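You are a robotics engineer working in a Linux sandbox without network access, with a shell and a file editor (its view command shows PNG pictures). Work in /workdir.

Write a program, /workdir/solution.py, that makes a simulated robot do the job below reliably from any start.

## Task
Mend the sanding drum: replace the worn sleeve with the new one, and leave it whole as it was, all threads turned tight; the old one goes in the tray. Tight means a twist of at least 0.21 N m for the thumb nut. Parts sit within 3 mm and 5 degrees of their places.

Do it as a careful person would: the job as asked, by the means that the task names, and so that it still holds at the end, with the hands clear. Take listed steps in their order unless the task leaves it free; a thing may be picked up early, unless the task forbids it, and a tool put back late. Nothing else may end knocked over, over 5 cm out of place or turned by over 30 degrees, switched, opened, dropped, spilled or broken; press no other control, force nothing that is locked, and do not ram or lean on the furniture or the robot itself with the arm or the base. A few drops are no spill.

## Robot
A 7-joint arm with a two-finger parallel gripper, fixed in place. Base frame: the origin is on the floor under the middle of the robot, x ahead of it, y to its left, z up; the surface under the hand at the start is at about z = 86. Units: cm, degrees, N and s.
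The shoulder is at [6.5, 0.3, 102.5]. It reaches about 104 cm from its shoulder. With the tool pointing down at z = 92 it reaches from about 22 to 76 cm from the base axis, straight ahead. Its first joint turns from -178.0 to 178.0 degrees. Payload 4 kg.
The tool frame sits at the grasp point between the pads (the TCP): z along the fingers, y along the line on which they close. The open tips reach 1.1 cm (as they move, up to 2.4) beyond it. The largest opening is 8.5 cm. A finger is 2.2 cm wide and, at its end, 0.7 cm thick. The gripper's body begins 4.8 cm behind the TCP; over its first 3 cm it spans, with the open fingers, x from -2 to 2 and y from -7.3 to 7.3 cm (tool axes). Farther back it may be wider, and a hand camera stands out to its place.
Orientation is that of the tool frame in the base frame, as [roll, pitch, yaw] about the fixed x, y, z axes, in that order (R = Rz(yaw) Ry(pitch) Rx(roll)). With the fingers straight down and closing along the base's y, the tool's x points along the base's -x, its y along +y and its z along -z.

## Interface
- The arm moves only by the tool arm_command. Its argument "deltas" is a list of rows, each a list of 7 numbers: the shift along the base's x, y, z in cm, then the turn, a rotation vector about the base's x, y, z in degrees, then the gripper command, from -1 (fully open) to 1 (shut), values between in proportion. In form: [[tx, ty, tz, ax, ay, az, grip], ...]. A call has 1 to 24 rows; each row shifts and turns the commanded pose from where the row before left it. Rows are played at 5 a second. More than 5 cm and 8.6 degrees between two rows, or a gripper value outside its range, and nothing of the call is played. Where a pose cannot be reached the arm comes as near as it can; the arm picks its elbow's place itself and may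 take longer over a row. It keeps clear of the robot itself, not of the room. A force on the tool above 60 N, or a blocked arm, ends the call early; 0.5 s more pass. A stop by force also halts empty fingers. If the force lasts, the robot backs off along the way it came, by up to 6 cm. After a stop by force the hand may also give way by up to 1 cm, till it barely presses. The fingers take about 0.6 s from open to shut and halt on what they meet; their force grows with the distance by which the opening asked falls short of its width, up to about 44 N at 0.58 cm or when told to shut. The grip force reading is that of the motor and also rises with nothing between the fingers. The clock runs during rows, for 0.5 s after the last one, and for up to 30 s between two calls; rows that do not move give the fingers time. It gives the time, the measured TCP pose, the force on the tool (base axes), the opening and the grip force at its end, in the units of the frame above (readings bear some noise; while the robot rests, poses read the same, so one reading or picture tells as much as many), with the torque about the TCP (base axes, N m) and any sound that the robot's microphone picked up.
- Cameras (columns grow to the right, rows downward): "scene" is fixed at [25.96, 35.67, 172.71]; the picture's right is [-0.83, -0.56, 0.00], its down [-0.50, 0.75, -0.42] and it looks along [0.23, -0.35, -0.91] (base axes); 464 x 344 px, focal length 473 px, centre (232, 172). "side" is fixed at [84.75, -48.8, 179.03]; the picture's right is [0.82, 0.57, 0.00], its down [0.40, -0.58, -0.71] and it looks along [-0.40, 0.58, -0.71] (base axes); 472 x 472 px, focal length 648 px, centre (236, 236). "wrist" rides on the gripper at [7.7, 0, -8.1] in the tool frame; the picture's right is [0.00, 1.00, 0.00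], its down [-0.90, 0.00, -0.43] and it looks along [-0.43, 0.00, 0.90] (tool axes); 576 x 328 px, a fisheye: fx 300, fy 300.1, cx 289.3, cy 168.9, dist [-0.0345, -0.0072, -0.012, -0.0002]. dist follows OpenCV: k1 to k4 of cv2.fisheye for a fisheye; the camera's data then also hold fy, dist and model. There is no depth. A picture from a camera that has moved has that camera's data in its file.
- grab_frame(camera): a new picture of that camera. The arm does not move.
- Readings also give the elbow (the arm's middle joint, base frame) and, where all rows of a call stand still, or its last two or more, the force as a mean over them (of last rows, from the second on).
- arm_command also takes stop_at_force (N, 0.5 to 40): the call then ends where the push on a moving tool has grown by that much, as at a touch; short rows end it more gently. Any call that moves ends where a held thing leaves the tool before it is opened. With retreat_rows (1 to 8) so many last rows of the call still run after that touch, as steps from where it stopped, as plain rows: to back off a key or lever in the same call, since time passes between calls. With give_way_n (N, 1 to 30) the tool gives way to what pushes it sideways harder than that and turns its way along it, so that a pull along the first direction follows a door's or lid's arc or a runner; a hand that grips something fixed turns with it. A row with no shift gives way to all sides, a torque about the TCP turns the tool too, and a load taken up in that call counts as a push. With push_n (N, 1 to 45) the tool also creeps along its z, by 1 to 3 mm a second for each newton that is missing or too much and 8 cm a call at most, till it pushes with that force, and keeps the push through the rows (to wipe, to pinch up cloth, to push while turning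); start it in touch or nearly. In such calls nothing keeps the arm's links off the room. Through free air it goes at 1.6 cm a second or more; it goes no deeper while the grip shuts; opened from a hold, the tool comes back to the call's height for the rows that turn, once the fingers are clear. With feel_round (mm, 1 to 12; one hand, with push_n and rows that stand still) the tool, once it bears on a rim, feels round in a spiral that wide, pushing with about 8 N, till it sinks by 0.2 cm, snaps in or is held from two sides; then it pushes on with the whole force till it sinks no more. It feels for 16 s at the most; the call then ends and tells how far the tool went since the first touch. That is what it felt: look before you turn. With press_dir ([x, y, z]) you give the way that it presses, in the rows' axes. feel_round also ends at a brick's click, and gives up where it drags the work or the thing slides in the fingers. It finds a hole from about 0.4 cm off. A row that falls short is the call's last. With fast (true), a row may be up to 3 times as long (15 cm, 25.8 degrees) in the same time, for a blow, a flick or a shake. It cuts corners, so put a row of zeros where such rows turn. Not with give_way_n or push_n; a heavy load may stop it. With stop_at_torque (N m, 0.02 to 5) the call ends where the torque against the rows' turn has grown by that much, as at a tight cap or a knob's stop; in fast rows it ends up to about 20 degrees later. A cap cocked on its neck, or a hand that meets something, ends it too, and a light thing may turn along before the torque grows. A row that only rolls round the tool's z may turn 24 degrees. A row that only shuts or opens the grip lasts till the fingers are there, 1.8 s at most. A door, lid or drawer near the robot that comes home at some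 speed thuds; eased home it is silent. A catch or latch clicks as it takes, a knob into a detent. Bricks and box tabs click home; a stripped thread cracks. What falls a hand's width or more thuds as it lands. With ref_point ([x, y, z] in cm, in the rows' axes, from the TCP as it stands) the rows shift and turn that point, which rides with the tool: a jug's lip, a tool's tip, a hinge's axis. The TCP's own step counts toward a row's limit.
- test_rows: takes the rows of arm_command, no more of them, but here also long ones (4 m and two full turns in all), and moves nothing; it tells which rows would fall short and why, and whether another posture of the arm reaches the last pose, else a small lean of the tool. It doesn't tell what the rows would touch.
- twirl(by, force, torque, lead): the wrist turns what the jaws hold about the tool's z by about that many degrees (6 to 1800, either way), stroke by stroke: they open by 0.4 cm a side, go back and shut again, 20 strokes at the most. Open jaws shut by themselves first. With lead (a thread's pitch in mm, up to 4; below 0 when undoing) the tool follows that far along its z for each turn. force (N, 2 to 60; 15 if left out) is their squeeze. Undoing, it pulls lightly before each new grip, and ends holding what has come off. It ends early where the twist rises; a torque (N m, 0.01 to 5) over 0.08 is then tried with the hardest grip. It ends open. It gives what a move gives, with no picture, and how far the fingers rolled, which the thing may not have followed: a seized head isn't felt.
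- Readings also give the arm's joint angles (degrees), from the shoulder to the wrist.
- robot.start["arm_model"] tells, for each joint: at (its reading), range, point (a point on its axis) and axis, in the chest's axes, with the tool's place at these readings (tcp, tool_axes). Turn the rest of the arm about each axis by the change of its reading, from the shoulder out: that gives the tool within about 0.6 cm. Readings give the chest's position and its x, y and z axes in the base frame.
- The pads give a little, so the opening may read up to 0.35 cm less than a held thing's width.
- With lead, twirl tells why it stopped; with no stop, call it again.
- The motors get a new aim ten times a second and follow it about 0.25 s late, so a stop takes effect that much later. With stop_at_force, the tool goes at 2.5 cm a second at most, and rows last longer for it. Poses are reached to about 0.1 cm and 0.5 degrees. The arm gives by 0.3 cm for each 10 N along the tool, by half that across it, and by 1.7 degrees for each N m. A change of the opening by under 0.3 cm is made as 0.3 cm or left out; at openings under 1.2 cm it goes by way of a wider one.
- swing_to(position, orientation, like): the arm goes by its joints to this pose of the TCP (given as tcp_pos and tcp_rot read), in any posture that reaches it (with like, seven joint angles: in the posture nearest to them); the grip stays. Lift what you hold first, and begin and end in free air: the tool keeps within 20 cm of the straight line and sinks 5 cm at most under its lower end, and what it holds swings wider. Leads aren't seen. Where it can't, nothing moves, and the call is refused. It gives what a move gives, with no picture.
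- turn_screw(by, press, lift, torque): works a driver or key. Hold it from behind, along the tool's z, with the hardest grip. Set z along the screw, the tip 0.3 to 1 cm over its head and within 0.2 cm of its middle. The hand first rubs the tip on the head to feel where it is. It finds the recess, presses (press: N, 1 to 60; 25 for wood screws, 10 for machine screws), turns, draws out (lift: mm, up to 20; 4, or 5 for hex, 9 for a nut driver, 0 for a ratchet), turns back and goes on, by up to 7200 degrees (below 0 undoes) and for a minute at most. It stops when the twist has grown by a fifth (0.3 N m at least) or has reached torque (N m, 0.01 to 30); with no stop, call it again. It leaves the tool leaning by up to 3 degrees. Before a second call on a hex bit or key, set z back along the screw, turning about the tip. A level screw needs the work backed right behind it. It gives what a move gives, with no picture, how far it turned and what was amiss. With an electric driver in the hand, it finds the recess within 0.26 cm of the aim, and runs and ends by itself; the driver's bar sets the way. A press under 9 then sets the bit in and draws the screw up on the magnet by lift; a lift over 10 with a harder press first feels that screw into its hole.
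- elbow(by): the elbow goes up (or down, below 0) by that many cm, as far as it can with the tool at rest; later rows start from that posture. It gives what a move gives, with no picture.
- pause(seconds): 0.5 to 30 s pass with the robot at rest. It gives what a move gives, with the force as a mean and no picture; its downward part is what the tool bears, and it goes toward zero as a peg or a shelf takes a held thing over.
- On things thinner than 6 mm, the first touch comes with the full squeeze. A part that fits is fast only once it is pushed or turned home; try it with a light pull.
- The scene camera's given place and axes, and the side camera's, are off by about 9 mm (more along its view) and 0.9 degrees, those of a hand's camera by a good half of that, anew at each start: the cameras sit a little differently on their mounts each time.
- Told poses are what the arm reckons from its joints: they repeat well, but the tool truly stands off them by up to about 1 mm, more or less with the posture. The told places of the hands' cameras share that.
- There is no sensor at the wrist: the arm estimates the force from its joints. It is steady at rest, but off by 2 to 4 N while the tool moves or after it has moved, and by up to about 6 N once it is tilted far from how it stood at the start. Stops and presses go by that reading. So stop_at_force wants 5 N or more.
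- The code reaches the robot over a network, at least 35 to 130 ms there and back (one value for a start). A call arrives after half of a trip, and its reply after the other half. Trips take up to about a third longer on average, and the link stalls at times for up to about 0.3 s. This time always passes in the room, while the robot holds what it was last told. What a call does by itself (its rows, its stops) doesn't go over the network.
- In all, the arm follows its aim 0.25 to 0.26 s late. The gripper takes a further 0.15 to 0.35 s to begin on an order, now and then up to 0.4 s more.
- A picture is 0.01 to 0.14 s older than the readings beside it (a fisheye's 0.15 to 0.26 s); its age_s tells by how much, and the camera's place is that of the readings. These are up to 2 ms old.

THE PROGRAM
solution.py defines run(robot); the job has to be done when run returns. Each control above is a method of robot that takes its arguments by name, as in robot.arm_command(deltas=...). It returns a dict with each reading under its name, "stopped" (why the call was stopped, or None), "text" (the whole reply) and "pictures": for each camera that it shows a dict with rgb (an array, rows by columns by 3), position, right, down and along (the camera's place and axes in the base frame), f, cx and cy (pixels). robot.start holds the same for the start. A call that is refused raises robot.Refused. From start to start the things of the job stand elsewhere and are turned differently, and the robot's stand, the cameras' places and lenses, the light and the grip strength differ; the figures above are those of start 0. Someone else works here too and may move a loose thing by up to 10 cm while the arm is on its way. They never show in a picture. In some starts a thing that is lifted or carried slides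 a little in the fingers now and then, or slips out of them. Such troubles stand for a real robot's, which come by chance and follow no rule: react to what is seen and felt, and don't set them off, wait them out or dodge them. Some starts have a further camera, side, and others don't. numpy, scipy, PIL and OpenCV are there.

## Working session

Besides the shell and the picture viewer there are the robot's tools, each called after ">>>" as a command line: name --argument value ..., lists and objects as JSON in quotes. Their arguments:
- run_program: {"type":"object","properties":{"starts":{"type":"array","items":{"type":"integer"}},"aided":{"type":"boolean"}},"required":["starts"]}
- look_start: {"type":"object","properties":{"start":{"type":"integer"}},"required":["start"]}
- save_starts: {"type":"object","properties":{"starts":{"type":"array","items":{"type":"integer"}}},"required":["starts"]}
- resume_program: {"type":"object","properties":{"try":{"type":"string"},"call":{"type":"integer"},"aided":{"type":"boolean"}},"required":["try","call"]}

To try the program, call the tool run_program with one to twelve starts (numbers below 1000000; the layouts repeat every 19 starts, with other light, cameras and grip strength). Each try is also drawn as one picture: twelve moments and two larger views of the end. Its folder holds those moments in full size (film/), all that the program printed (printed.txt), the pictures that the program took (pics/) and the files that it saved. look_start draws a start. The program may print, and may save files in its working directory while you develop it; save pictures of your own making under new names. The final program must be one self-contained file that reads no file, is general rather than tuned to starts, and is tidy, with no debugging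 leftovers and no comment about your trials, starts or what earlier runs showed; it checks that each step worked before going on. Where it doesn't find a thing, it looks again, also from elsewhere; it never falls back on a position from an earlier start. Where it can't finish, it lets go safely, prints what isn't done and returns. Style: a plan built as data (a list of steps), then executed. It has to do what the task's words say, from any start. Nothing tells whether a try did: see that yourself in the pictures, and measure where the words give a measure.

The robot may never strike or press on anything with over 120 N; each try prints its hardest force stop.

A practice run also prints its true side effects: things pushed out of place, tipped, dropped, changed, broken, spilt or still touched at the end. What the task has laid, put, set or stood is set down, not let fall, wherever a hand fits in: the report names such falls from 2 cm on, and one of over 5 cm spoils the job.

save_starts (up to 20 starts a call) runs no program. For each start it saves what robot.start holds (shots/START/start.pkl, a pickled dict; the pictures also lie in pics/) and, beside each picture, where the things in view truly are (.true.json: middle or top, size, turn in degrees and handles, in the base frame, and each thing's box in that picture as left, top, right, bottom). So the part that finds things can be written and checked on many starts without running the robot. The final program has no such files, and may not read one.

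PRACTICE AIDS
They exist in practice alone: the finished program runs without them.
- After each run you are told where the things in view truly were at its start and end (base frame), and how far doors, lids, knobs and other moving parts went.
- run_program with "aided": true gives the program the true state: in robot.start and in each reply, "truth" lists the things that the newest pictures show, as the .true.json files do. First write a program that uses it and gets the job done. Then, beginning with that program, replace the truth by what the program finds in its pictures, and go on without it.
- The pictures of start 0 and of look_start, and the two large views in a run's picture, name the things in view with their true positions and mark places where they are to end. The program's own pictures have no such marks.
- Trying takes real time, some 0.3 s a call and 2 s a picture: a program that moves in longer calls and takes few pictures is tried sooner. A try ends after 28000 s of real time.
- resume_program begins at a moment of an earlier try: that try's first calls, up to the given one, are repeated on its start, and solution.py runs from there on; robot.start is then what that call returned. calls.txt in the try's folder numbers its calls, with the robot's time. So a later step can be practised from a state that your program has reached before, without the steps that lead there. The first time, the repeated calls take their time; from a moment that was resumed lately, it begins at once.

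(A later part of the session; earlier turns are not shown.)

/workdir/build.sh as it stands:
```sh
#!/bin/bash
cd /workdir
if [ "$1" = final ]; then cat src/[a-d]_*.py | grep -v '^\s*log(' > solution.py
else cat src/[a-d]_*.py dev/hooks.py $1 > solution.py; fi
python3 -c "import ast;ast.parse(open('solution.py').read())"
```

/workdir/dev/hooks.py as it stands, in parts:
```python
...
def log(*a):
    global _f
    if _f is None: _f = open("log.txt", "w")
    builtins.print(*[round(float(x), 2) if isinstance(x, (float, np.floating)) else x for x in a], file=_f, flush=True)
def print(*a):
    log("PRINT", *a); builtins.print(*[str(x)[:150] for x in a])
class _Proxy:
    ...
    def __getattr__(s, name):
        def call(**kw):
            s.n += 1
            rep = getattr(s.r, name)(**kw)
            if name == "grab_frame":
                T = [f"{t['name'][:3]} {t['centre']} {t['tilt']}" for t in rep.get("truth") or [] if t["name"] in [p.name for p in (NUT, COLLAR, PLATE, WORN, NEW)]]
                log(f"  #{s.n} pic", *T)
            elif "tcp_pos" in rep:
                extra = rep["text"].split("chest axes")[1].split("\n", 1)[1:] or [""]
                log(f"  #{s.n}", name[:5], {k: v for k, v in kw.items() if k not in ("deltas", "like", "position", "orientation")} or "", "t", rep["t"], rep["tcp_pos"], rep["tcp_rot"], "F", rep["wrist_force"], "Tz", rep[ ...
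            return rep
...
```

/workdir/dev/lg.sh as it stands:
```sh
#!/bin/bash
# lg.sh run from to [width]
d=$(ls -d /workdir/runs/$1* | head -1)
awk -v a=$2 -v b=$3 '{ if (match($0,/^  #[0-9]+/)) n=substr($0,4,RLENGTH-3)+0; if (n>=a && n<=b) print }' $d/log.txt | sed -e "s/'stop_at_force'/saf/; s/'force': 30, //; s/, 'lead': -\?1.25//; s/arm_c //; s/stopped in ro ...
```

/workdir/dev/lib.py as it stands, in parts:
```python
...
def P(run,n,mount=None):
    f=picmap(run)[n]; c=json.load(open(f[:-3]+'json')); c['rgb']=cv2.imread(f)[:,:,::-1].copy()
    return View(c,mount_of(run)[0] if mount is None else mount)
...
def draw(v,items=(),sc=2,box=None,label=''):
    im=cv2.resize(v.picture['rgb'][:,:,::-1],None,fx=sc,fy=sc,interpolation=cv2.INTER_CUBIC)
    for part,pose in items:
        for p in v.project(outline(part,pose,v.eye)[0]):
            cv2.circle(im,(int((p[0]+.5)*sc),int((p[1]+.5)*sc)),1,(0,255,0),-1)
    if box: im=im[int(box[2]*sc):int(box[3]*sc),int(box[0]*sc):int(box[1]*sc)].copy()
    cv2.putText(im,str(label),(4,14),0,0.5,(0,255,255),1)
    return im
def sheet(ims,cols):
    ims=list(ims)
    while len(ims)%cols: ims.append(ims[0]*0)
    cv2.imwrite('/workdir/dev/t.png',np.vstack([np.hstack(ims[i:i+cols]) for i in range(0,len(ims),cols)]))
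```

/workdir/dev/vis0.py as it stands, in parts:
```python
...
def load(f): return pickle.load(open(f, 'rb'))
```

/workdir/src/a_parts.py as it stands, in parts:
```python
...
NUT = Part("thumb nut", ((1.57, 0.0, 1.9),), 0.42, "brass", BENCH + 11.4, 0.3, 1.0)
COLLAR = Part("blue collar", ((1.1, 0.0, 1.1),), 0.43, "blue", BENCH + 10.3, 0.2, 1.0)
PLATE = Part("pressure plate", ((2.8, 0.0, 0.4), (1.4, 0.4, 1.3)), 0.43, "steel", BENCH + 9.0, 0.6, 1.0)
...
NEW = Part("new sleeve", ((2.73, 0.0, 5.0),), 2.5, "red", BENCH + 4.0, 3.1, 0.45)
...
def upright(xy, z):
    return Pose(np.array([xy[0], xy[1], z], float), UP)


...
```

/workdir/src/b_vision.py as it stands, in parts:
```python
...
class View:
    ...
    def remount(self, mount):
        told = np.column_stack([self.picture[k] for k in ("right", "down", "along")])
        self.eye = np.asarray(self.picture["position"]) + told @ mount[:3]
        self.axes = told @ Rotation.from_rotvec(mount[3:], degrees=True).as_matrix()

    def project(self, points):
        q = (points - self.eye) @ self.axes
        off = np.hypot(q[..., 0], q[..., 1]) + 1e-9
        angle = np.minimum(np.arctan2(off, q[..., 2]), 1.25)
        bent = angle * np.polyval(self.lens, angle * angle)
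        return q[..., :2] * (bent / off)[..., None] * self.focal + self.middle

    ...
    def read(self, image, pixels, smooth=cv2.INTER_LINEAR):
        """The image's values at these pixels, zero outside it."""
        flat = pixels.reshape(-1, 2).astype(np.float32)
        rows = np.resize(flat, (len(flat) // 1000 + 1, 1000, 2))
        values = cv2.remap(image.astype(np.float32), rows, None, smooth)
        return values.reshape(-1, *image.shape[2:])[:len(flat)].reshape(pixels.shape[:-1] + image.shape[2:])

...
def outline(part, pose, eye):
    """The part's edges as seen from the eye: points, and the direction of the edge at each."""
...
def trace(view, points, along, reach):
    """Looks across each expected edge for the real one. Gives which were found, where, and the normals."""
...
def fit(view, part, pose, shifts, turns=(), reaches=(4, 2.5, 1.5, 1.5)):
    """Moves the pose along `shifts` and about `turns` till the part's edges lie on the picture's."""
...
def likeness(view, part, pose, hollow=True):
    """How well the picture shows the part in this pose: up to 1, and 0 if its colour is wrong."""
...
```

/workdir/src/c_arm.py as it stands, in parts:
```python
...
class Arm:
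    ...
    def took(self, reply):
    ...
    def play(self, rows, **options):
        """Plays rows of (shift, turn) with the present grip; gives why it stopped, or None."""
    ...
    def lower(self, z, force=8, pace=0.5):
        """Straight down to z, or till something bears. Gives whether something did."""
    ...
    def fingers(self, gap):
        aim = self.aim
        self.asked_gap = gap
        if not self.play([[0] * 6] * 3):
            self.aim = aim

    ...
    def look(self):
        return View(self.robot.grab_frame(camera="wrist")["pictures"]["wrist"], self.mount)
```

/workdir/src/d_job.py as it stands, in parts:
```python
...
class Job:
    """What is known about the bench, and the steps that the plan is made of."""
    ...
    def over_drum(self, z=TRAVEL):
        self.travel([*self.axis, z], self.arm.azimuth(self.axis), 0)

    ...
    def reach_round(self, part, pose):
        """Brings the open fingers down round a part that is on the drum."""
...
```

```bash
cd /workdir && dev/lg.sh 009_start3 130 272 300 | sed 's/wor \[[^]]*\] 0//; s/ j3\/7.* el [0-9.]*//; s/ Tz / /' | grep -v "^  #[0-9]*  t" | cut -c1-210
```

```text
  #130 {saf: 8} t 431.9 [47.4, 12.94, 94.76] [-179.9, 0.0, 17.2] F [2.3, -0.3, -0.4] 0.22 gap 7.07 0.0 
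  #132 pic new [38.6, 9.2, 88.5] 0 pre [54.4, -8.5, 86.6] 0 blu [60.0, 14.0, 86.5] 0 thu [51.2, 1.8, 86.9] 0 
  #133 {saf: 20} t 439.3 [47.39, 12.94, 104.39] [-179.9, -0.1, 17.2] F [1.8, -1.2, -0.9] 0.0 gap 5.37 16.1 
  #134 {saf: 20} t 440.3 [47.39, 12.93, 104.39] [-179.9, -0.1, 17.2] F [1.9, -1.0, -0.8] 0.0 gap 5.37 16.1 
  #135 pic new [38.6, 9.2, 88.5] 0 pre [54.4, -8.5, 86.6] 0 blu [60.0, 14.0, 86.5] 0 thu [51.2, 1.8, 86.9] 0 
hold worn sleeve 0.76 was 0.52 moved [ 0.09  0.07 -0.31] tilt 1.05 foot [47.34 12.82 99.57]
> set_down  wall 85045
  #138 {saf: 12} t 449.7 [48.07, 27.84, 95.15] [-179.8, -1.5, 33.1] F [1.4, -1.0, -0.2] 0.1 gap 5.37 16.5 
  #139 pic new [38.6, 9.2, 88.5] 0 pre [54.4, -8.5, 86.6] 0 blu [60.0, 14.0, 86.5] 0 thu [51.2, 1.8, 86.9] 0 wor [48.1, 27.9, 92.8] 1
hold worn sleeve 0.84 was 0.78 moved [ 0.01 -0.05 -0.02] tilt 0.62 foot [48.12 27.84 90.35]
  #141 {saf: 6} t 454.4 [48.16, 27.71, 91.19] [-180.0, -0.9, 33.2] F [2.7, -2.1, 0.0] 0.01 gap 5.37 16.4 row 8: FORCE
  #142 {saf: 6} t 455.8 [48.15, 27.7, 91.2] [-180.0, -0.9, 33.2] F [1.7, -1.7, 0.8] -0.03 gap 5.37 16.2 row 4: FORCE
  #143 pic new [38.6, 9.2, 88.5] 0 pre [54.4, -8.5, 86.6] 0 blu [60.0, 14.0, 86.5] 0 thu [51.2, 1.8, 86.9] 0 
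  #146 pic new [38.6, 9.2, 88.5] 0 pre [54.4, -8.5, 86.6] 0 blu [60.0, 14.0, 86.5] 0 thu [51.2, 1.8, 86.9] 0 
  #149 pic new [38.6, 9.2, 88.5] 0 pre [54.4, -8.5, 86.6] 0 blu [60.0, 14.0, 86.5] 0 thu [51.2, 1.8, 86.9] 0 
> put_on new sleeve wall 85082
> pick_up new sleeve wall 85082
> search new sleeve wall 85082
  #152 {saf: 12} t 472.6 [38.48, 9.23, 97.09] [-179.7, 0.1, 0.9] F [1.8, -1.8, -0.2] 0.13 gap 7.07 0.1 
  #153 pic new [38.6, 9.2, 88.5] 0 pre [54.4, -8.5, 86.6] 0 blu [60.0, 14.0, 86.5] 0 thu [51.2, 1.8, 86.9] 0 
  #155 {saf: 8} t 476.9 [38.58, 9.1, 91.1] [-179.8, 0.1, 0.4] F [1.8, 0.2, 0.1] 0.07 gap 7.07 0.0 
  #156 pic new [38.6, 9.2, 88.5] 0 pre [54.4, -8.5, 86.6] 0 blu [60.0, 14.0, 86.5] 0 thu [51.2, 1.8, 86.9] 0 
  #158 pic new [38.6, 9.1, 88.5] 0 pre [54.4, -8.5, 86.6] 0 blu [60.0, 14.0, 86.5] 0 thu [51.2, 1.8, 86.9] 0 
  #160 pic new [38.6, 9.1, 90.0] 0 pre [54.4, -8.5, 86.6] 0 blu [60.0, 14.0, 86.5] 0 thu [51.2, 1.8, 86.9] 0 
hold new sleeve 0.77 was 0.72 moved [-0.11 -0.03  0.01] tilt 1.19 foot [38.49  9.06 87.5 ]
> thread_on new sleeve wall 85102
  #163 pic new [47.3, 12.9, 102.6] 0 pre [54.4, -8.5, 86.6] 0 blu [60.0, 14.0, 86.5] 0 thu [51.2, 1.8, 86.9] 0 
hold new sleeve 0.83 was 0.81 moved [-0.02  0.   -0.01] tilt 1.38 foot [ 47.22  12.82 100.11]
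  #167 pic new [47.5, 13.1, 98.2] 1 pre [54.4, -8.5, 86.6] 0 blu [60.0, 14.0, 86.5] 0 thu [51.2, 1.8, 86.9] 0 
hold new sleeve 0.8 was 0.79 moved [ 0.02 -0.02 -0.01] tilt 0.58 foot [47.42 12.99 95.7 ]
  #168 {saf: 7} t 497.6 [47.43, 13.01, 95.14] [-180.0, -0.3, 17.5] F [0.9, -2.9, 2.7] -0.06 gap 5.37 15.7 
  #169 {saf: 7} t 498.6 [47.41, 12.99, 95.1] [-179.9, -0.4, 17.6] F [0.6, -2.2, 5.4] -0.05 gap 5.44 16.1 
threaded new sleeve 89.97
  #173 pic new [47.4, 13.0, 92.5] 0 pre [54.4, -8.5, 86.6] 0 blu [60.0, 14.0, 86.5] 0 thu [51.2, 1.8, 86.9] 0 
seated new sleeve 0.04
> put_on pressure plate wall 85145
> pick_up pressure plate wall 85145
> search pressure plate wall 85145
  #176 {saf: 12} t 514.5 [54.39, -8.55, 95.06] [-179.9, 0.0, -10.1] F [1.9, -0.2, -0.1] 0.03 gap 4.4 0.0 
  #177 pic new [47.4, 13.0, 92.5] 0 pre [54.4, -8.5, 86.6] 0 blu [60.0, 14.0, 86.5] 0 thu [51.2, 1.8, 86.9] 0 
  #179 {saf: 8} t 518.3 [54.42, -8.56, 89.02] [-179.9, 0.0, -10.1] F [1.6, -1.7, 0.3] 0.07 gap 4.4 0.1 
  #180 pic new [47.4, 13.0, 92.5] 0 pre [51.1, -4.3, 86.6] 0 blu [60.0, 14.0, 86.5] 0 thu [51.2, 1.8, 86.9] 0 
PRINT put back the pressure plate: the pressure plate is no longer where it was
> put_on pressure plate wall 85162
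> pick_up pressure plate wall 85162
> search pressure plate wall 85162
  #184 {saf: 12} t 529.1 [54.4, -8.55, 95.03] [-179.9, 0.0, -10.1] F [3.5, -0.7, 1.0] 0.15 gap 4.4 0.0 
  #185 pic new [47.4, 13.0, 92.5] 0 pre [51.1, -4.3, 86.6] 0 blu [60.0, 14.0, 86.5] 0 thu [51.2, 1.8, 86.9] 0 
  #188 {saf: 12} t 538.5 [51.01, -4.38, 95.01] [-180.0, -0.1, -5.5] F [2.2, -0.2, -0.2] 0.16 gap 4.4 0.0 
  #189 pic new [47.4, 13.0, 92.5] 0 pre [51.1, -4.3, 86.6] 0 blu [60.0, 14.0, 86.5] 0 thu [51.2, 1.8, 86.9] 0 
  #191 {saf: 8} t 542.3 [51.0, -4.37, 89.02] [-180.0, -0.1, -5.5] F [2.1, -0.6, 0.0] 0.09 gap 4.4 0.0 
  #192 pic new [47.4, 13.0, 92.5] 0 pre [51.1, -4.3, 86.6] 0 blu [60.0, 14.0, 86.5] 0 thu [51.2, 1.8, 86.9] 0 
  #194 pic new [47.4, 13.0, 92.5] 0 pre [51.0, -4.4, 86.7] 0 blu [60.0, 14.0, 86.5] 0 thu [51.2, 1.8, 86.9] 0 
  #196 pic new [47.4, 13.0, 92.5] 0 pre [51.0, -4.3, 88.2] 0 blu [60.0, 14.0, 86.5] 0 thu [51.2, 1.8, 86.9] 0 
hold pressure plate 0.52 was 0.51 moved [-0.    0.02  0.04] tilt 0.4 foot [51.02 -4.43 87.51]
> thread_on pressure plate wall 85199
  #199 pic new [47.4, 13.0, 92.5] 0 pre [47.4, 13.0, 102.9] 0 blu [60.0, 14.0, 86.5] 0 thu [51.2, 1.8, 86.9] 0 
hold pressure plate 0.53 was 0.42 moved [-0.07 -0.04 -0.03] tilt 0.73 foot [ 47.3   12.9  102.21]
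  #206 pic new [47.4, 13.0, 92.5] 0 pre [47.5, 13.0, 99.8] 0 blu [60.0, 14.0, 86.5] 0 thu [51.2, 1.8, 86.9] 0 
hold pressure plate 0.55 was 0.55 moved [ 0.03 -0.   -0.02] tilt 0.84 foot [47.43 12.89 99.16]
  #207 {saf: 7} t 568.2 [47.46, 12.97, 98.02] [179.9, 0.0, 17.2] F [-0.6, -2.0, 5.6] 0.13 gap 2.59 40.8 
threaded pressure plate 94.99
  #211 pic new [47.4, 13.0, 92.5] 0 pre [47.5, 13.0, 95.6] 0 blu [60.0, 14.0, 86.5] 0 thu [51.2, 1.8, 86.9] 0 
seated pressure plate -0.05
> put_on blue collar wall 85244
> pick_up blue collar wall 85244
> search blue collar wall 85244
  #214 {saf: 12} t 583.9 [60.01, 13.84, 94.76] [-179.9, 0.0, 74.4] F [1.8, -1.0, 1.1] 0.09 gap 3.81 0.1 
  #215 pic new [47.4, 13.0, 92.5] 0 pre [47.5, 13.0, 95.6] 0 blu [60.0, 14.0, 86.5] 0 thu [51.2, 1.8, 86.9] 0 
  #218 {saf: 12} t 596.5 [60.01, 13.9, 94.84] [-179.9, 0.0, -30.5] F [1.0, 0.5, -0.3] 0.05 gap 3.81 0.0 
  #220 {saf: 8} t 600.0 [59.99, 13.86, 88.82] [-179.9, 0.1, -30.5] F [1.9, -0.9, -0.3] 0.15 gap 3.81 0.0 
  #221 pic new [47.4, 13.0, 92.5] 0 pre [47.5, 13.0, 95.6] 0 blu [60.0, 14.0, 86.5] 0 thu [51.2, 1.8, 86.9] 0 
  #223 pic new [47.4, 13.0, 92.5] 0 pre [47.5, 13.0, 95.6] 0 blu [60.0, 13.9, 86.6] 0 thu [51.2, 1.8, 86.9] 0 
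  #225 pic new [47.4, 13.0, 92.5] 0 pre [47.5, 13.0, 95.6] 0 blu [59.9, 13.9, 88.2] 0 thu [51.2, 1.8, 86.9] 0 
hold blue collar 0.75 was 0.74 moved [-0.09 -0.01  0.1 ] tilt 0.8 foot [59.86 13.84 87.59]
> thread_on blue collar wall 85282
  #228 pic new [47.4, 13.0, 92.5] 0 pre [47.5, 13.0, 95.6] 0 blu [47.3, 13.0, 103.1] 0 thu [51.2, 1.8, 86.9] 0 
hold blue collar 0.71 was 0.6 moved [-0.05 -0.05 -0.03] tilt 1.04 foot [ 47.23  12.88 102.53]
  #232 pic new [47.4, 13.0, 92.5] 0 pre [47.5, 13.0, 95.6] 0 blu [47.5, 13.0, 99.9] 0 thu [51.2, 1.8, 86.9] 0 
hold blue collar 0.67 was 0.6 moved [0.   0.07 0.04] tilt 0.54 foot [47.41 12.85 99.27]
  #233 {saf: 7} t 618.7 [47.5, 12.97, 101.14] [-179.8, -0.1, 17.7] F [2.1, 0.1, -1.3] 0.01 gap 2.04 42.1 row 7: FORCE
  #234 {saf: 7} t 622.2 [47.5, 13.01, 99.14] [-179.8, -0.1, 17.7] F [3.3, -0.8, 0.8] 0.09 gap 2.04 41.9 row 13: FORCE
  #235 {saf: 7} t 623.5 [47.52, 13.01, 99.14] [-179.7, -0.1, 17.7] F [1.2, -0.7, 6.5] 0.1 gap 2.04 42.0 
threaded blue collar 96.18
  #239 pic new [47.4, 13.0, 92.5] 0 pre [47.5, 13.0, 95.6] 0 blu [47.5, 13.0, 96.8] 0 thu [51.2, 1.8, 86.9] 0 
seated blue collar -0.16
> screw_on thumb nut wall 85322
> pick_up thumb nut wall 85322
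> search thumb nut wall 85322
  #242 {saf: 12} t 638.4 [51.21, 1.8, 94.7] [179.9, -0.1, -12.7] F [2.7, -1.1, 0.2] 0.15 gap 4.77 0.2 
  #243 pic new [47.4, 13.0, 92.5] 0 pre [47.5, 13.0, 95.6] 0 blu [47.5, 13.0, 96.8] 0 thu [51.2, 1.8, 86.9] 0 
  #245 {saf: 8} t 642.6 [51.18, 1.87, 88.67] [179.9, -0.1, -12.7] F [2.8, -1.6, -0.3] 0.05 gap 4.77 0.0 
  #246 pic new [47.4, 13.0, 92.5] 0 pre [47.5, 13.0, 95.6] 0 blu [47.5, 13.0, 96.8] 0 thu [51.2, 1.8, 86.9] 0 
  #248 pic new [47.4, 13.0, 92.5] 0 pre [47.5, 13.0, 95.6] 0 blu [47.5, 13.0, 96.8] 0 thu [51.2, 1.9, 87.0] 1 
  #250 pic new [47.4, 13.0, 92.5] 0 pre [47.5, 13.0, 95.6] 0 blu [47.5, 13.0, 96.8] 0 thu [51.2, 1.9, 88.5] 1 
hold thumb nut 0.48 was 0.46 moved [-0.19 -0.01  0.21] tilt 1.84 foot [50.93  1.86 87.38]
> thread_on thumb nut wall 85343
  #253 pic new [47.4, 13.0, 92.5] 0 pre [47.5, 13.0, 95.6] 0 blu [47.5, 13.0, 96.8] 0 thu [47.4, 13.0, 103.6] 1 
hold thumb nut 0.65 was 0.5 moved [-0.42 -0.02  0.26] tilt 5.22 foot [ 46.8   12.72 102.14]
  #256 pic new [47.4, 13.0, 92.5] 0 pre [47.5, 13.0, 95.6] 0 blu [47.5, 13.0, 96.8] 0 thu [47.9, 13.2, 100.7] 5 
hold thumb nut 0.54 was 0.58 moved [ 0.05 -0.04 -0.01] tilt 0.84 foot [47.44 12.99 99.2 ]
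  #259 pic new [47.4, 13.0, 92.5] 0 pre [47.5, 13.0, 95.6] 0 blu [47.5, 13.0, 96.8] 0 thu [47.8, 13.1, 100.6] 5 
hold thumb nut 0.54 was 0.55 moved [ 0.03  0.03 -0.02] tilt 1.0 foot [47.42 12.9  99.2 ]
  #260 {saf: 7} t 663.5 [47.68, 13.09, 101.16] [-179.9, -5.0, 17.4] F [1.9, -1.4, 0.1] 0.18 gap 3.03 33.9 row 8: FORCE
  #261 {saf: 7} t 664.9 [47.68, 13.09, 101.16] [-179.9, -5.0, 17.4] F [1.9, -1.0, -0.1] 0.19 gap 3.03 33.1 row 3: FORCE
threaded thumb nut 97.98
  #262 twirl {'by': 900, 'torque': 0.35} t 687.8 [47.59, 13.15, 100.85] [178.4, -4.6, 37.2] F [1.6, -0.7, -1.0] 0.03 gap 0.0 34.2 fingers rolled: 160.0 | strokes: 2 | stopped: the grip shut on nothing
  #265 pic new [47.4, 13.0, 92.5] 0 pre [47.5, 13.0, 95.6] 0 blu [47.4, 12.9, 96.8] 0 thu [56.6, 18.5, 86.9] 180 
seated thumb nut None the grip shut on nothing
PRINT screw the thumb nut tight: the thumb nut is not screwed home
> screw_on thumb nut wall 85410
> unscrew wall 85410
  #268 pic new [47.4, 13.0, 92.5] 0 pre [47.5, 13.0, 95.6] 0 blu [47.4, 12.9, 96.8] 0 thu [56.6, 18.5, 86.9] 180 
PRINT screw the thumb nut tight: the thumb nut is not on the drum
> screw_on thumb nut wall 85414
> pick_up thumb nut wall 85414
> search thumb nut wall 85414
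  #271 {saf: 12} t 702.4 [47.42, 12.93, 97.67] [-180.0, -0.3, 17.4] F [1.6, -1.9, 4.5] 0.02 gap 3.81 0.0 row 19: FORCE
  #272 {saf: 12} t 703.9 [47.37, 12.93, 97.53] [-180.0, -0.2, 17.3] F [1.7, -2.3, 1.1] 0.12 gap 4.77 0.2 row 5: FORCE
PRINT screw the thumb nut tight: something is in the way
PRINT Not done: screw the thumb nut tight; stand clear
```

```bash
cd /workdir/dev && cat > t2.py <<'EOF'
from lib import *
ims=[]
for run,n,foot,box in (('009_start3',246,[51.2,1.8,86],(210,370,160,320)),('009_start3',248,[51.2,1.85,86.05],(210,370,160,320)),('009_start3',253,[47.4,13.0,102.65],(210,370,160,320)),('009_start1',74,[56.3,1.2,86],(210,370,80,240))):
    v=P(run,n); pose=upright(foot,foot[2])
    f=fit(v,NUT,pose,np.eye(3)[:2])
    print(run,n,likeness(v,NUT,pose),f.foot,likeness(v,NUT,f))
    ims+= [draw(v,[(NUT,f)],box=box,sc=3,label=n),draw(v,box=box,sc=3)]
sheet(ims,4)
EOF
python3 t2.py
```

```text
009_start3 246 0.8111196971757523 [51.16  1.77 86.  ] 0.8101180757367591
009_start3 248 0.6478276153473578 [51.19  1.78 86.05] 0.6568956838672493
009_start3 253 0.4817753527299831 [ 47.4   12.89 102.65] 0.5653411298713077
009_start1 74 0.0 [56.39  1.13 86.  ] 0.0
```

View /workdir/dev/t.png

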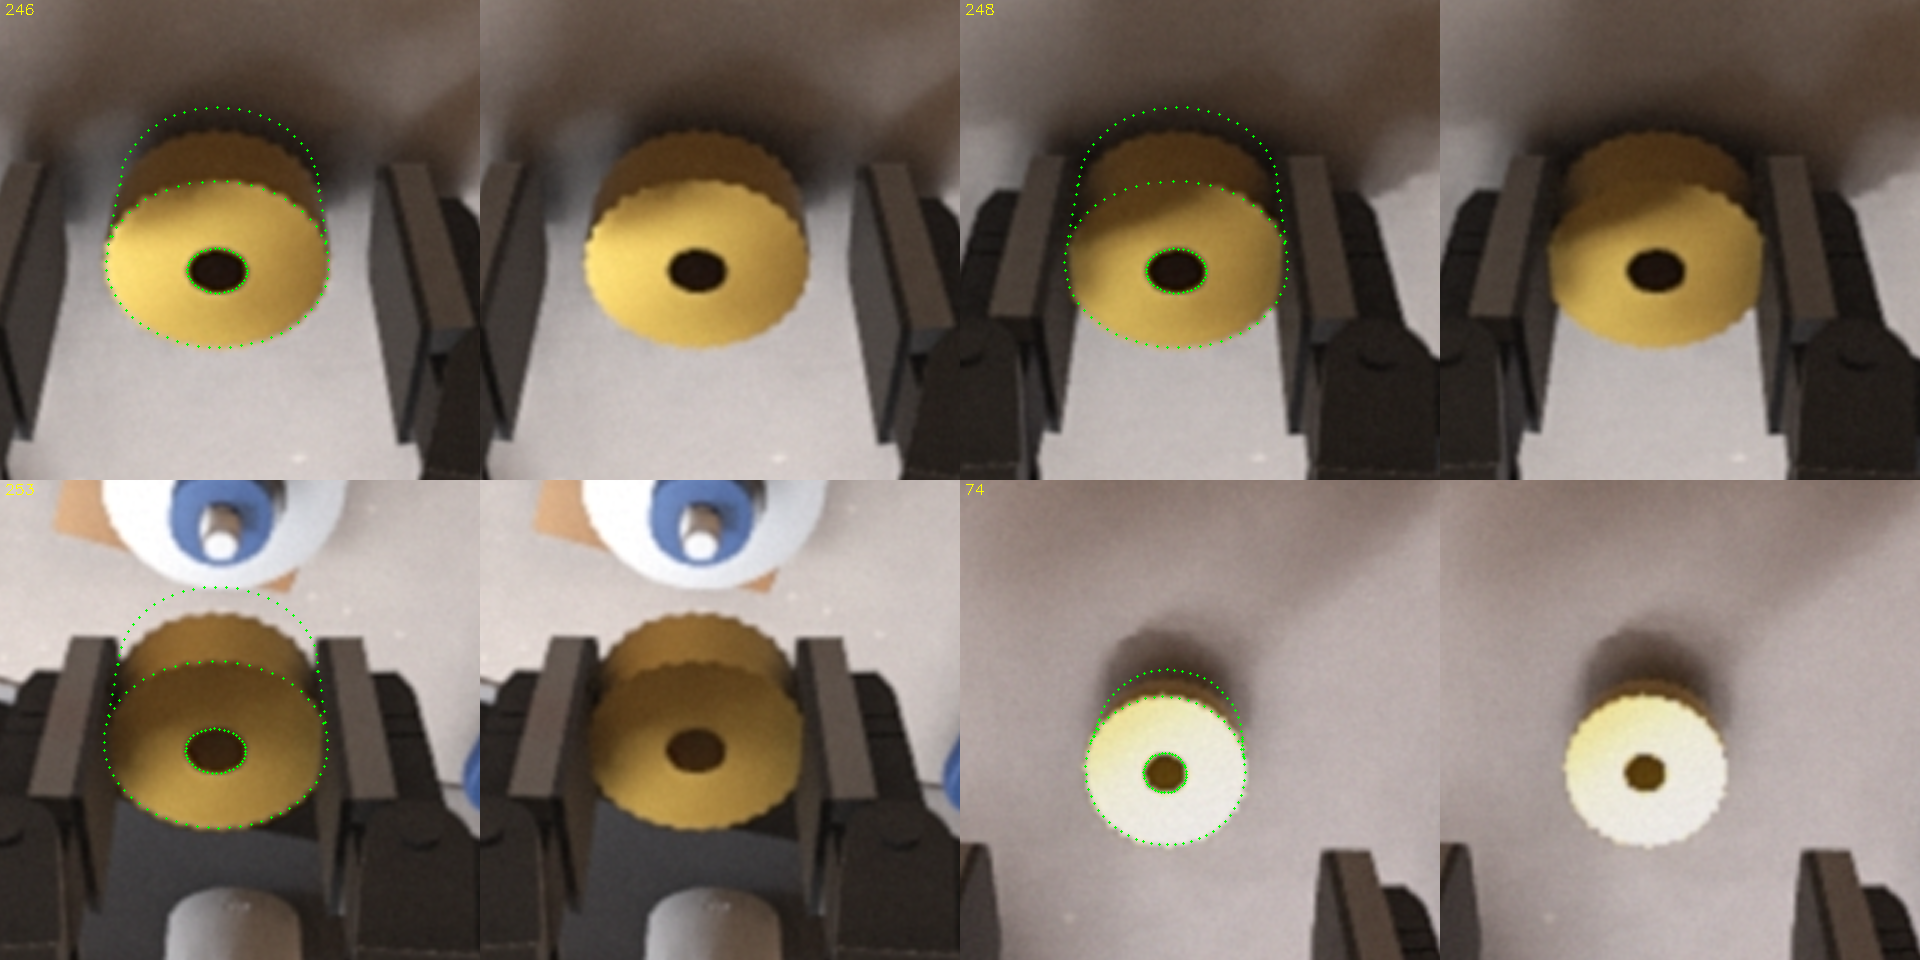

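```bash
cd /workdir/dev && ls ../runs/009_start3/film | head -20; cat > t2.py <<'EOF'
from lib import *
ims=[]
for run,n in (('009_start3',265),('009_start3',268)):
    v=P(run,n); c=v.project(np.array([56.6,18.5,87.])); print(c)
    x,y=int(c[0]),max(int(c[1]),40)
    ims+= [draw(v,box=(x-40,x+40,y-40,y+40),sc=6,label=n)]
for f in ('../start0/pics/000_side.png','../start0/pics/000_scene.png'):
    c=json.load(open(f[:-3]+'json')); q=(np.array([52.4,8,97.5])-c['position'])@np.array([c['right'],c['down'],c['along']]).T
    x,y=int(c['cx']+c['f']*q[0]/q[2]),int(c['cy']+c['f']*q[1]/q[2])
    im=cv2.imread(f.replace('../start0/pics','../runs/008_start0/pics'))[y-30:y+30,x-30:x+30]; ims.append(cv2.resize(im,(480,480),interpolation=cv2.INTER_CUBIC))
sheet(ims,4)
EOF
python3 t2.py
```

```text
00_0s.png
01_19s.png
02_32s.png
03_52s.png
04_195s.png
05_295s.png
06_330s.png
07_390s.png
08_458s.png
09_542s.png
10_602s.png
11_704s.png
[255.61  14.61]
[255.64  14.55]
```

View /workdir/dev/t.png

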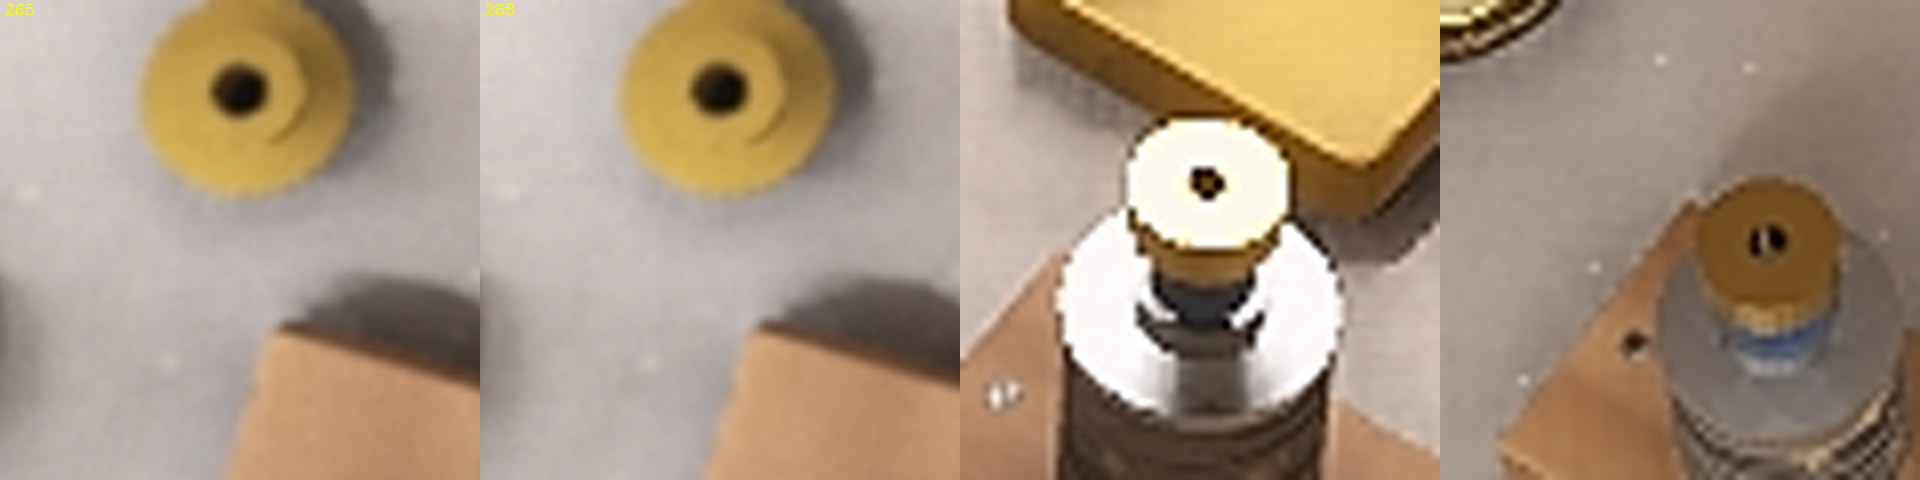

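```bash
cd /workdir/dev && grep mount ../runs/009_start4/log.txt; cat > t3.py <<'EOF'
from lib import *
import dataclasses
def dims(part,mk,x0,cases):
    V=[(P(r,n),np.array(f,float)) for r,n,f in cases]
    x=np.array(x0,float)
    for it in range(3):
        p=mk(x); poses=[fit(v,p,upright(f,f[2]),np.eye(3)[:2]) for v,f in V]
        out=[]
        for k in range(len(x)):
            best=[]
            for d in np.arange(-0.1,0.101,0.02):
                y=x.copy(); y[k]+=d; q=mk(y); s=0
                for (v,f),po in zip(V,poses):
                    pts,al=outline(q,po,v.eye); fo,px,nm=trace(v,pts,al,2.5)
                    r=((v.project(pts[fo])-px)*nm).sum(1); s+=np.exp(-r*r/0.5).sum()/len(pts)
                best.append((s,d))
            x[k]+=max(best)[1]
        print(part.name,x,round(max(best)[0]/len(V),2))
dims(NUT,lambda x:dataclasses.replace(NUT,tiers=((0.9,0,x[1]),(x[0],x[1],1.9)),bore=x[2]),[1.57,0.6,0.42],
 [('009_start3',246,[51.2,1.8,86]),('009_start3',243,[51.2,1.8,86]),('009_start3',253,[47.4,12.9,102.65]),('009_start1',74,[56.3,1.2,86]),('008',67,[56.7,-6.5,86]),('008',22,[52.44,8.03,97.4]),('008',12,[52.44,8.03,97.4])])
dims(COLLAR,lambda x:dataclasses.replace(COLLAR,tiers=((x[0],0,x[1]),),bore=x[2]),[1.1,1.1,0.43],
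 [('009_start3',221,[60,14,86]),('009_start3',215,[60,14,86]),('008',91,[64.9,9.1,86]),('008',80,[52.44,8.07,99.23])])
dims(PLATE,lambda x:dataclasses.replace(PLATE,tiers=((x[0],0,x[1]),(x[2],x[1],x[3])),bore=x[4]),[2.8,.4,1.4,1.3,0.43],
 [('009_start3',192,[51.1,-4.3,86]),('009_start3',189,[51.1,-4.3,86]),('008',114,[60.4,-14.5,86]),('009_start3',177,[54.4,-8.5,86])])
dims(NEW,lambda x:dataclasses.replace(NEW,tiers=((x[0],0,x[1]),),bore=x[2]),[2.73,5,2.5],
 [('009_start3',153,[38.6,9.2,86]),('009_start3',156,[38.6,9.2,86])])
EOF
python3 t3.py; python3 - <<'EOF'
import json
t=json.load(open('/workdir/shots/0/pics/000_wrist.true.json')) if __import__('os').path.exists('/workdir/shots/0/pics/000_wrist.true.json') else None
import glob
f=glob.glob('/workdir/shots/0/**/*side.true.json',recursive=True)+glob.glob('/workdir/shots/0/**/*scene.true.json',recursive=True)
t=json.load(open(f[0]))
t=t if isinstance(t,list) else t.get('things',t)
for a in t:
    if any(k in a['name'] for k in ('nut','collar','plate','sleeve')): print(a)
EOF
cat > x1.py <<'EOF'

def _run(robot):
    job=Job(robot); arm=job.arm
    arm.mount=np.array(MOUNT); job.axis=np.array(AXIS); arm.asked_gap=4.72
    job.over_drum()
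    job.reach_round(NUT, upright(job.axis,98.15))
    arm.fingers(2.1); arm.look()
    for k in range(4):
        arm.play([[0,0,0.12,0,0,0],[0]*6,[0]*6])
    arm.look()
    for k in range(4):
        arm.play([[0,0,-0.12,0,0,0],[0]*6,[0]*6])
    arm.look()
    for k in range(8):
        arm.play([[0,0,0,0,0,10],[0,0,0,0,0,10],[0]*6,[0]*6])
    arm.look()
    for k in range(4):
        arm.play([[0,0,0.12,0,0,0],[0]*6,[0]*6])
    arm.look()
EOF
cat > mk.py <<'EOF'
import sys,re,glob
l=[l for l in open(glob.glob(f'/workdir/runs/{sys.argv[1]}*')[0]+'/log.txt') if l.startswith('mount')][0]
a,b=re.findall(r'\[.*?\]',l)
open('/workdir/dev/extra.py','w').write(f'\nMOUNT={a}\nAXIS={b}\n'+open(sys.argv[2]).read())
EOF
python3 mk.py 009_start4 x1.py; cd ..; ./build.sh dev/extra.py
```

```text
mount [0.1132, -0.4768, 0.563, -0.1059, 0.2225, 0.1876] axis [52.352, -1.972]
thumb nut [1.57 0.68 0.42] 0.74
thumb nut [1.57 0.7  0.42] 0.75
thumb nut [1.57 0.7  0.42] 0.75
blue collar [1.1  1.1  0.43] 0.85
blue collar [1.1  1.1  0.43] 0.85
blue collar [1.1  1.1  0.43] 0.85
pressure plate [2.82 0.4  1.4  1.3  0.41] 0.7
pressure plate [2.82 0.4  1.4  1.3  0.41] 0.7
pressure plate [2.82 0.4  1.4  1.3  0.41] 0.7
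new sleeve [2.75 5.06 2.52] 0.75
new sleeve [2.75 5.06 2.52] 0.76
new sleeve [2.75 5.06 2.52] 0.76
{'name': 'new sleeve', 'centre': [58.3, 21.5, 88.5], 'size': [5.5, 5.4, 5.0], 'yaw': -117.0, 'tilt': 0, 'foot_top_z': [86.0, 91.0], 'box': [323, 284, 358, 326]}
{'name': 'pressure plate', 'centre': [52.4, 8.0, 95.6], 'size': [5.6, 5.6, 1.3], 'yaw': -90.0, 'tilt': 0, 'foot_top_z': [95.0, 96.3], 'box': [255, 304, 289, 331]}
{'name': 'blue collar', 'centre': [52.4, 8.0, 96.8], 'size': [2.2, 2.2, 1.1], 'yaw': -90.0, 'tilt': 0, 'foot_top_z': [96.3, 97.4], 'box': [265, 310, 279, 317]}
{'name': 'thumb nut', 'centre': [52.4, 8.0, 98.3], 'size': [3.1, 3.1, 1.9], 'yaw': -90.0, 'tilt': 0, 'foot_top_z': [97.4, 99.3], 'box': [263, 292, 283, 313]}
{'name': 'worn sleeve', 'centre': [52.4, 8.0, 92.5], 'size': [5.5, 5.4, 5.0], 'yaw': -90.0, 'tilt': 0, 'foot_top_z': [90.0, 95.0], 'box': [254, 321, 289, 349]}
```

>>> resume_program --try "009_start4" --call 48 --aided true

```text
start 4: the program ran to its end; ended at 372 s after 30 calls; force stops 0; side effects: drum nut is still touched; picture: runs/010_start4/film.png
truly, at the start (base frame, cm): new sleeve middle [43.5, -3.3, 88.5], turned 16.0 degrees; pressure plate middle [52.4, -2.0, 95.6], turned -90.0 degrees; blue collar middle [52.4, -2.0, 96.8], turned -90.0 degrees; thumb nut middle [52.4, -2.0, 98.3], turned -90.0 degrees; worn sleeve middle [52.4, -2.0, 92.5], turned -90.0 degrees; drum scrap top [54.8, 11.5, 86.4], turned -116.0 degrees; vice jaw middle [38.4, -25.0, 93.0], slid to 0.0 (shut 0.0, open 8.0); vice screw bar middle [30.9, -25.0, 90.6], turned to 0.0 degrees (shut 0.0, open 200.0)
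truly, at the end (base frame, cm): new sleeve middle [43.5, -3.3, 88.5], turned 16.0 degrees; pressure plate middle [52.4, -2.0, 95.6], turned -90.0 degrees; blue collar middle [52.4, -2.0, 96.8], turned -90.0 degrees; thumb nut middle [52.4, -2.0, 99.5], turned 103.0 degrees; worn sleeve middle [52.4, -2.0, 92.5], turned -90.0 degrees; drum scrap top [54.8, 11.5, 86.4], turned -116.0 degrees; tray middle [54.8, 11.5, 87.2], turned -116.0 degrees; open wax tin middle [70.0, -10.0, 87.1], turned -90.0 degrees; pencil middle [65.5, 13.0, 86.4], turned -85.0 degrees; vice jaw middle [38.4, -25.0, 93.0], slid to 0.0 (shut 0.0, open 8.0); vice screw bar middle [30.9, -25.0, 90.6], turned to 0.0 degrees (shut 0.0, open 200.0); sanding disc middle [87.5, 9.0, 99.0], turned to 0.0 degrees (shut 0.0, open 360.0); pine offcut middle [67.0, 30.0, 87.0], turned -80.0 degrees; finishing sponge middle [73.0, -33.0, 87.6]; wooden mallet middle [81.0, -18.0, 89.0], turned 2.0 degrees; dowel pin middle [77.0, 30.6, 89.4], turned -90.0 degrees
truly, parts that move: vice jaw slides from 0 (shut) to 80 (open) mm: 0 at the start, 0 to 0 on the way, 0 at the end; vice screw bar turns from 0 (shut) to 200 (open) degrees: 0 at the start, 0 to 0 on the way, 0 at the end; sanding disc turns from 0 (shut) to 360 (open) degrees: 0 at the start, 0 to 0 on the way, 0 at the end; sander switch turns from -10 (shut) to 10 (open) degrees: -10 at the start, -10 to -10 on the way, -10 at the end
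```

```bash
cd /workdir; dev/lg.sh 010_start4 0 100 270 | sed 's/new \[[^]]*\] 0//; s/wor \[[^]]*\] 0//; s/pre \[[^]]*\] 0//; s/blu \[[^]]*\] 0//; s/ el .*//'
```

```text
  #1  t 338.4 [52.31, -1.91, 105.2] [180.0, 0.1, -2.5] F [-1.1, 0.2, -0.7] Tz 0.22 gap 4.72 0.1 j3/7 -47.9 -17.9
  #2  t 339.8 [52.27, -1.93, 102.91] [180.0, 0.1, -2.5] F [-0.4, -0.6, -0.4] Tz 0.15 gap 4.72 0.1 j3/7 -47.2 -18.5
  #3  t 341.4 [52.39, -1.96, 102.85] [180.0, 0.1, -2.5] F [-1.3, 0.2, 0.3] Tz -0.05 gap 4.72 0.0 j3/7 -47.0 -18.5
  #4 {saf: 8} t 343.5 [52.4, -1.92, 100.75] [180.0, 0.1, -2.5] F [-0.9, 0.2, 0.3] Tz 0.06 gap 4.72 0.2 j3/7 -46.3 -19.1
  #5  t 345.3 [52.4, -2.0, 100.74] [-179.9, -0.4, -2.5] F [-0.3, -2.4, -0.4] Tz -0.02 gap 3.11 33.3 j3/7 -46.4 -19.1
  #6 pic    thu [52.4, -2.0, 99.1] 0 
  #7  t 346.8 [52.4, -2.0, 100.74] [-179.9, -0.4, -2.5] F [-0.2, -0.2, -4.0] Tz -0.04 gap 3.11 32.9 j3/7 -46.4 -19.0
  #8  t 348.0 [52.41, -2.01, 101.01] [-179.8, -0.4, -2.5] F [-0.4, 0.1, -3.1] Tz -0.12 gap 3.11 33.6 j3/7 -46.5 -18.8
  #9  t 349.2 [52.39, -2.01, 101.12] [-179.8, -0.4, -2.5] F [-0.5, 0.1, -2.2] Tz -0.09 gap 3.11 33.8 j3/7 -46.5 -18.8
  #10  t 350.5 [52.4, -2.01, 101.19] [-179.8, -0.4, -2.5] F [-0.4, 0.0, -2.1] Tz -0.07 gap 3.11 33.5 j3/7 -46.5 -18.7
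  #11 pic    thu [52.4, -2.0, 99.5] 0 
  #12  t 351.9 [52.4, -2.0, 101.11] [-179.8, -0.3, -2.5] F [-0.7, 0.3, -1.3] Tz 0.0 gap 3.11 33.6 j3/7 -46.5 -18.7
  #13  t 353.1 [52.41, -2.01, 100.99] [-179.8, -0.3, -2.5] F [-0.1, 0.4, -1.3] Tz 0.04 gap 3.11 33.7 j3/7 -46.4 -18.8
  #14  t 354.3 [52.4, -1.99, 100.88] [-179.8, -0.4, -2.5] F [0.1, 0.9, -1.3] Tz 0.12 gap 3.11 34.0 j3/7 -46.4 -18.8
  #15  t 355.6 [52.41, -2.0, 100.75] [-179.8, -0.4, -2.5] F [-0.3, 1.0, -0.8] Tz 0.2 gap 3.11 33.6 j3/7 -46.3 -18.9
  #16 pic    thu [52.4, -2.0, 99.1] 0 
  #17  t 357.2 [52.39, -1.98, 100.76] [180.0, -0.2, 17.3] F [0.2, -0.8, -1.6] Tz 0.05 gap 3.11 34.0 j3/7 -52.3 -2.3
  #18  t 358.6 [52.38, -1.98, 100.76] [-180.0, -0.3, 37.4] F [-0.7, -0.5, -0.1] Tz 0.27 gap 3.11 33.7 j3/7 -56.8 15.4
  #19  t 360.0 [52.42, -1.98, 100.76] [-179.9, 0.1, 57.6] F [-0.8, -1.3, 0.9] Tz 0.14 gap 3.11 33.0 j3/7 -62.5 32.3
  #20  t 361.4 [52.41, -1.98, 100.76] [-179.8, -0.1, 77.6] F [-1.3, 1.0, -0.1] Tz 0.09 gap 3.11 33.4 j3/7 -67.0 49.8
  #21  t 362.9 [52.4, -1.98, 100.76] [-180.0, -0.1, 97.5] F [-0.6, 0.8, -1.8] Tz 0.05 gap 3.11 33.9 j3/7 -72.7 66.3
  #22  t 364.3 [52.4, -2.0, 100.76] [179.9, 0.0, 117.3] F [0.2, 0.6, -0.2] Tz 0.01 gap 3.11 34.3 j3/7 -76.9 83.6
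  #23  t 365.7 [52.39, -1.99, 100.75] [-179.9, -0.1, 137.3] F [-0.6, -0.5, 1.5] Tz 0.11 gap 3.11 33.6 j3/7 -81.9 100.5
  #24  t 367.1 [52.4, -1.99, 100.75] [-179.9, -0.1, 157.6] F [-0.6, -0.4, -0.4] Tz 0.1 gap 3.11 33.8 j3/7 -86.6 117.9
  #25 pic    thu [52.4, -2.0, 99.1] 0 
  #26  t 368.6 [52.42, -1.98, 100.84] [180.0, 0.0, 157.5] F [0.4, 0.1, -1.7] Tz 0.08 gap 3.11 32.9 j3/7 -86.6 117.9
  #27  t 369.8 [52.41, -1.99, 100.99] [180.0, 0.0, 157.5] F [-0.2, 0.2, -2.1] Tz 0.03 gap 3.11 34.0 j3/7 -86.7 118.0
  #28  t 371.0 [52.39, -2.01, 101.13] [180.0, 0.0, 157.5] F [-0.2, 0.0, -1.8] Tz 0.02 gap 3.11 33.1 j3/7 -86.7 118.1
  #29  t 372.2 [52.39, -2.02, 101.22] [180.0, 0.0, 157.5] F [-0.7, -0.1, -2.3] Tz 0.04 gap 3.11 33.6 j3/7 -86.8 118.2
  #30 pic    thu [52.4, -2.0, 99.5] 0 
```

```bash
cd /workdir/dev && cat > x1.py <<'EOF'

def _run(robot):
    job=Job(robot); arm=job.arm
    arm.mount=np.array(MOUNT); job.axis=np.array(AXIS); arm.asked_gap=4.72
    def nut():
        r=robot.r.grab_frame(camera="wrist")
        t=[t for t in r["truth"] if t["name"]=="thumb nut"]
        log("NUT", t and (t[0]["centre"], t[0]["yaw"], t[0]["tilt"]))
    def roll(deg, dz, step=24, **o):
        n=int(np.ceil(abs(deg)/step))
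        return arm.play([[0,0,dz/n,0,0,deg/n]]*n+[[0]*6]*2, **o)
    roll(-120,0); nut()
    arm.fingers(2.1)
    for k in range(10): roll(2,0)
    nut()
    roll(220,0.083); nut()
    for k in range(12):
        arm.fingers(4.2); roll(-240,0); arm.fingers(2.1)
        roll(240,0.083+0.15)
        if k>=6:
            nut()
            if not arm.play([[0,0,0.25,0,0,0]]*4+[[0]*6],stop_at_force=10): break
            arm.fingers(4.2); arm.play([[0,0,100.42+0.083*(k+2)-arm.place[2],0,0,0],[0]*6])
        else:
            arm.fingers(4.2); roll(0.01,-0.15)
    nut()
    log("LOWER")
    arm.took(arm.reply)
    arm.lower(100.0,force=7,pace=0.25); nut()
    for k in range(11):
        why=roll(-240,-0.083,stop_at_torque=0.4)
        if k>=7 or why: nut()
        if why: break
        arm.fingers(4.2); roll(240,0); arm.fingers(2.1)
    log("FINE")
    for k in range(2):
        arm.fingers(4.2); roll(30,0); arm.fingers(2.1)
        for j in range(8): roll(-3,0)
        nut()
EOF
python3 mk.py 009_start4 x1.py; cd ..; sed -i 's/if t\["name"\] in \[p.name/if t["name"] in [p.name/' dev/hooks.py; ./build.sh dev/extra.py
```

```text
(no output)
```

>>> resume_program --try "009_start4" --call 40 --aided true

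```text
start 4: the program ran to its end; ended at 351 s after 139 calls; force stops 0; side effects: drum nut is still touched; picture: runs/011_start4/film.png
truly, at the start (base frame, cm): new sleeve middle [43.5, -3.3, 88.5], turned 16.0 degrees; pressure plate middle [52.4, -2.0, 95.6], turned -90.0 degrees; blue collar middle [52.4, -2.0, 96.8], turned -90.0 degrees; thumb nut middle [52.4, -2.0, 98.3], turned -90.0 degrees; worn sleeve middle [52.4, -2.0, 92.5], turned -90.0 degrees; drum scrap top [54.8, 11.5, 86.4], turned -116.0 degrees; vice jaw middle [38.4, -25.0, 93.0], slid to 0.0 (shut 0.0, open 8.0); vice screw bar middle [30.9, -25.0, 90.6], turned to 0.0 degrees (shut 0.0, open 200.0)
truly, at the end (base frame, cm): new sleeve middle [43.5, -3.3, 88.5], turned 16.0 degrees; pressure plate middle [52.4, -2.0, 95.6], turned -90.0 degrees; blue collar middle [52.4, -2.0, 96.8], turned -90.0 degrees; thumb nut middle [52.4, -2.0, 98.3], turned 15.0 degrees; worn sleeve middle [52.4, -2.0, 92.5], turned -90.0 degrees; drum scrap top [54.8, 11.5, 86.4], turned -116.0 degrees; tray middle [54.8, 11.5, 87.2], turned -116.0 degrees; open wax tin middle [70.0, -10.0, 87.1], turned -90.0 degrees; pencil middle [65.5, 13.0, 86.4], turned -85.0 degrees; vice jaw middle [38.4, -25.0, 93.0], slid to 0.0 (shut 0.0, open 8.0); vice screw bar middle [30.9, -25.0, 90.6], turned to 0.0 degrees (shut 0.0, open 200.0); sanding disc middle [87.5, 9.0, 99.0], turned to 0.0 degrees (shut 0.0, open 360.0); pine offcut middle [67.0, 30.0, 87.0], turned -80.0 degrees; finishing sponge middle [73.0, -33.0, 87.6]; wooden mallet middle [81.0, -18.0, 89.0], turned 2.0 degrees; dowel pin middle [77.0, 30.6, 89.4], turned -90.0 degrees
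truly, parts that move: vice jaw slides from 0 (shut) to 80 (open) mm: 0 at the start, 0 to 0 on the way, 0 at the end; vice screw bar turns from 0 (shut) to 200 (open) degrees: 0 at the start, 0 to 0 on the way, 0 at the end; sanding disc turns from 0 (shut) to 360 (open) degrees: 0 at the start, 0 to 0 on the way, 0 at the end; sander switch turns from -10 (shut) to 10 (open) degrees: -10 at the start, -10 to -10 on the way, -10 at the end
```

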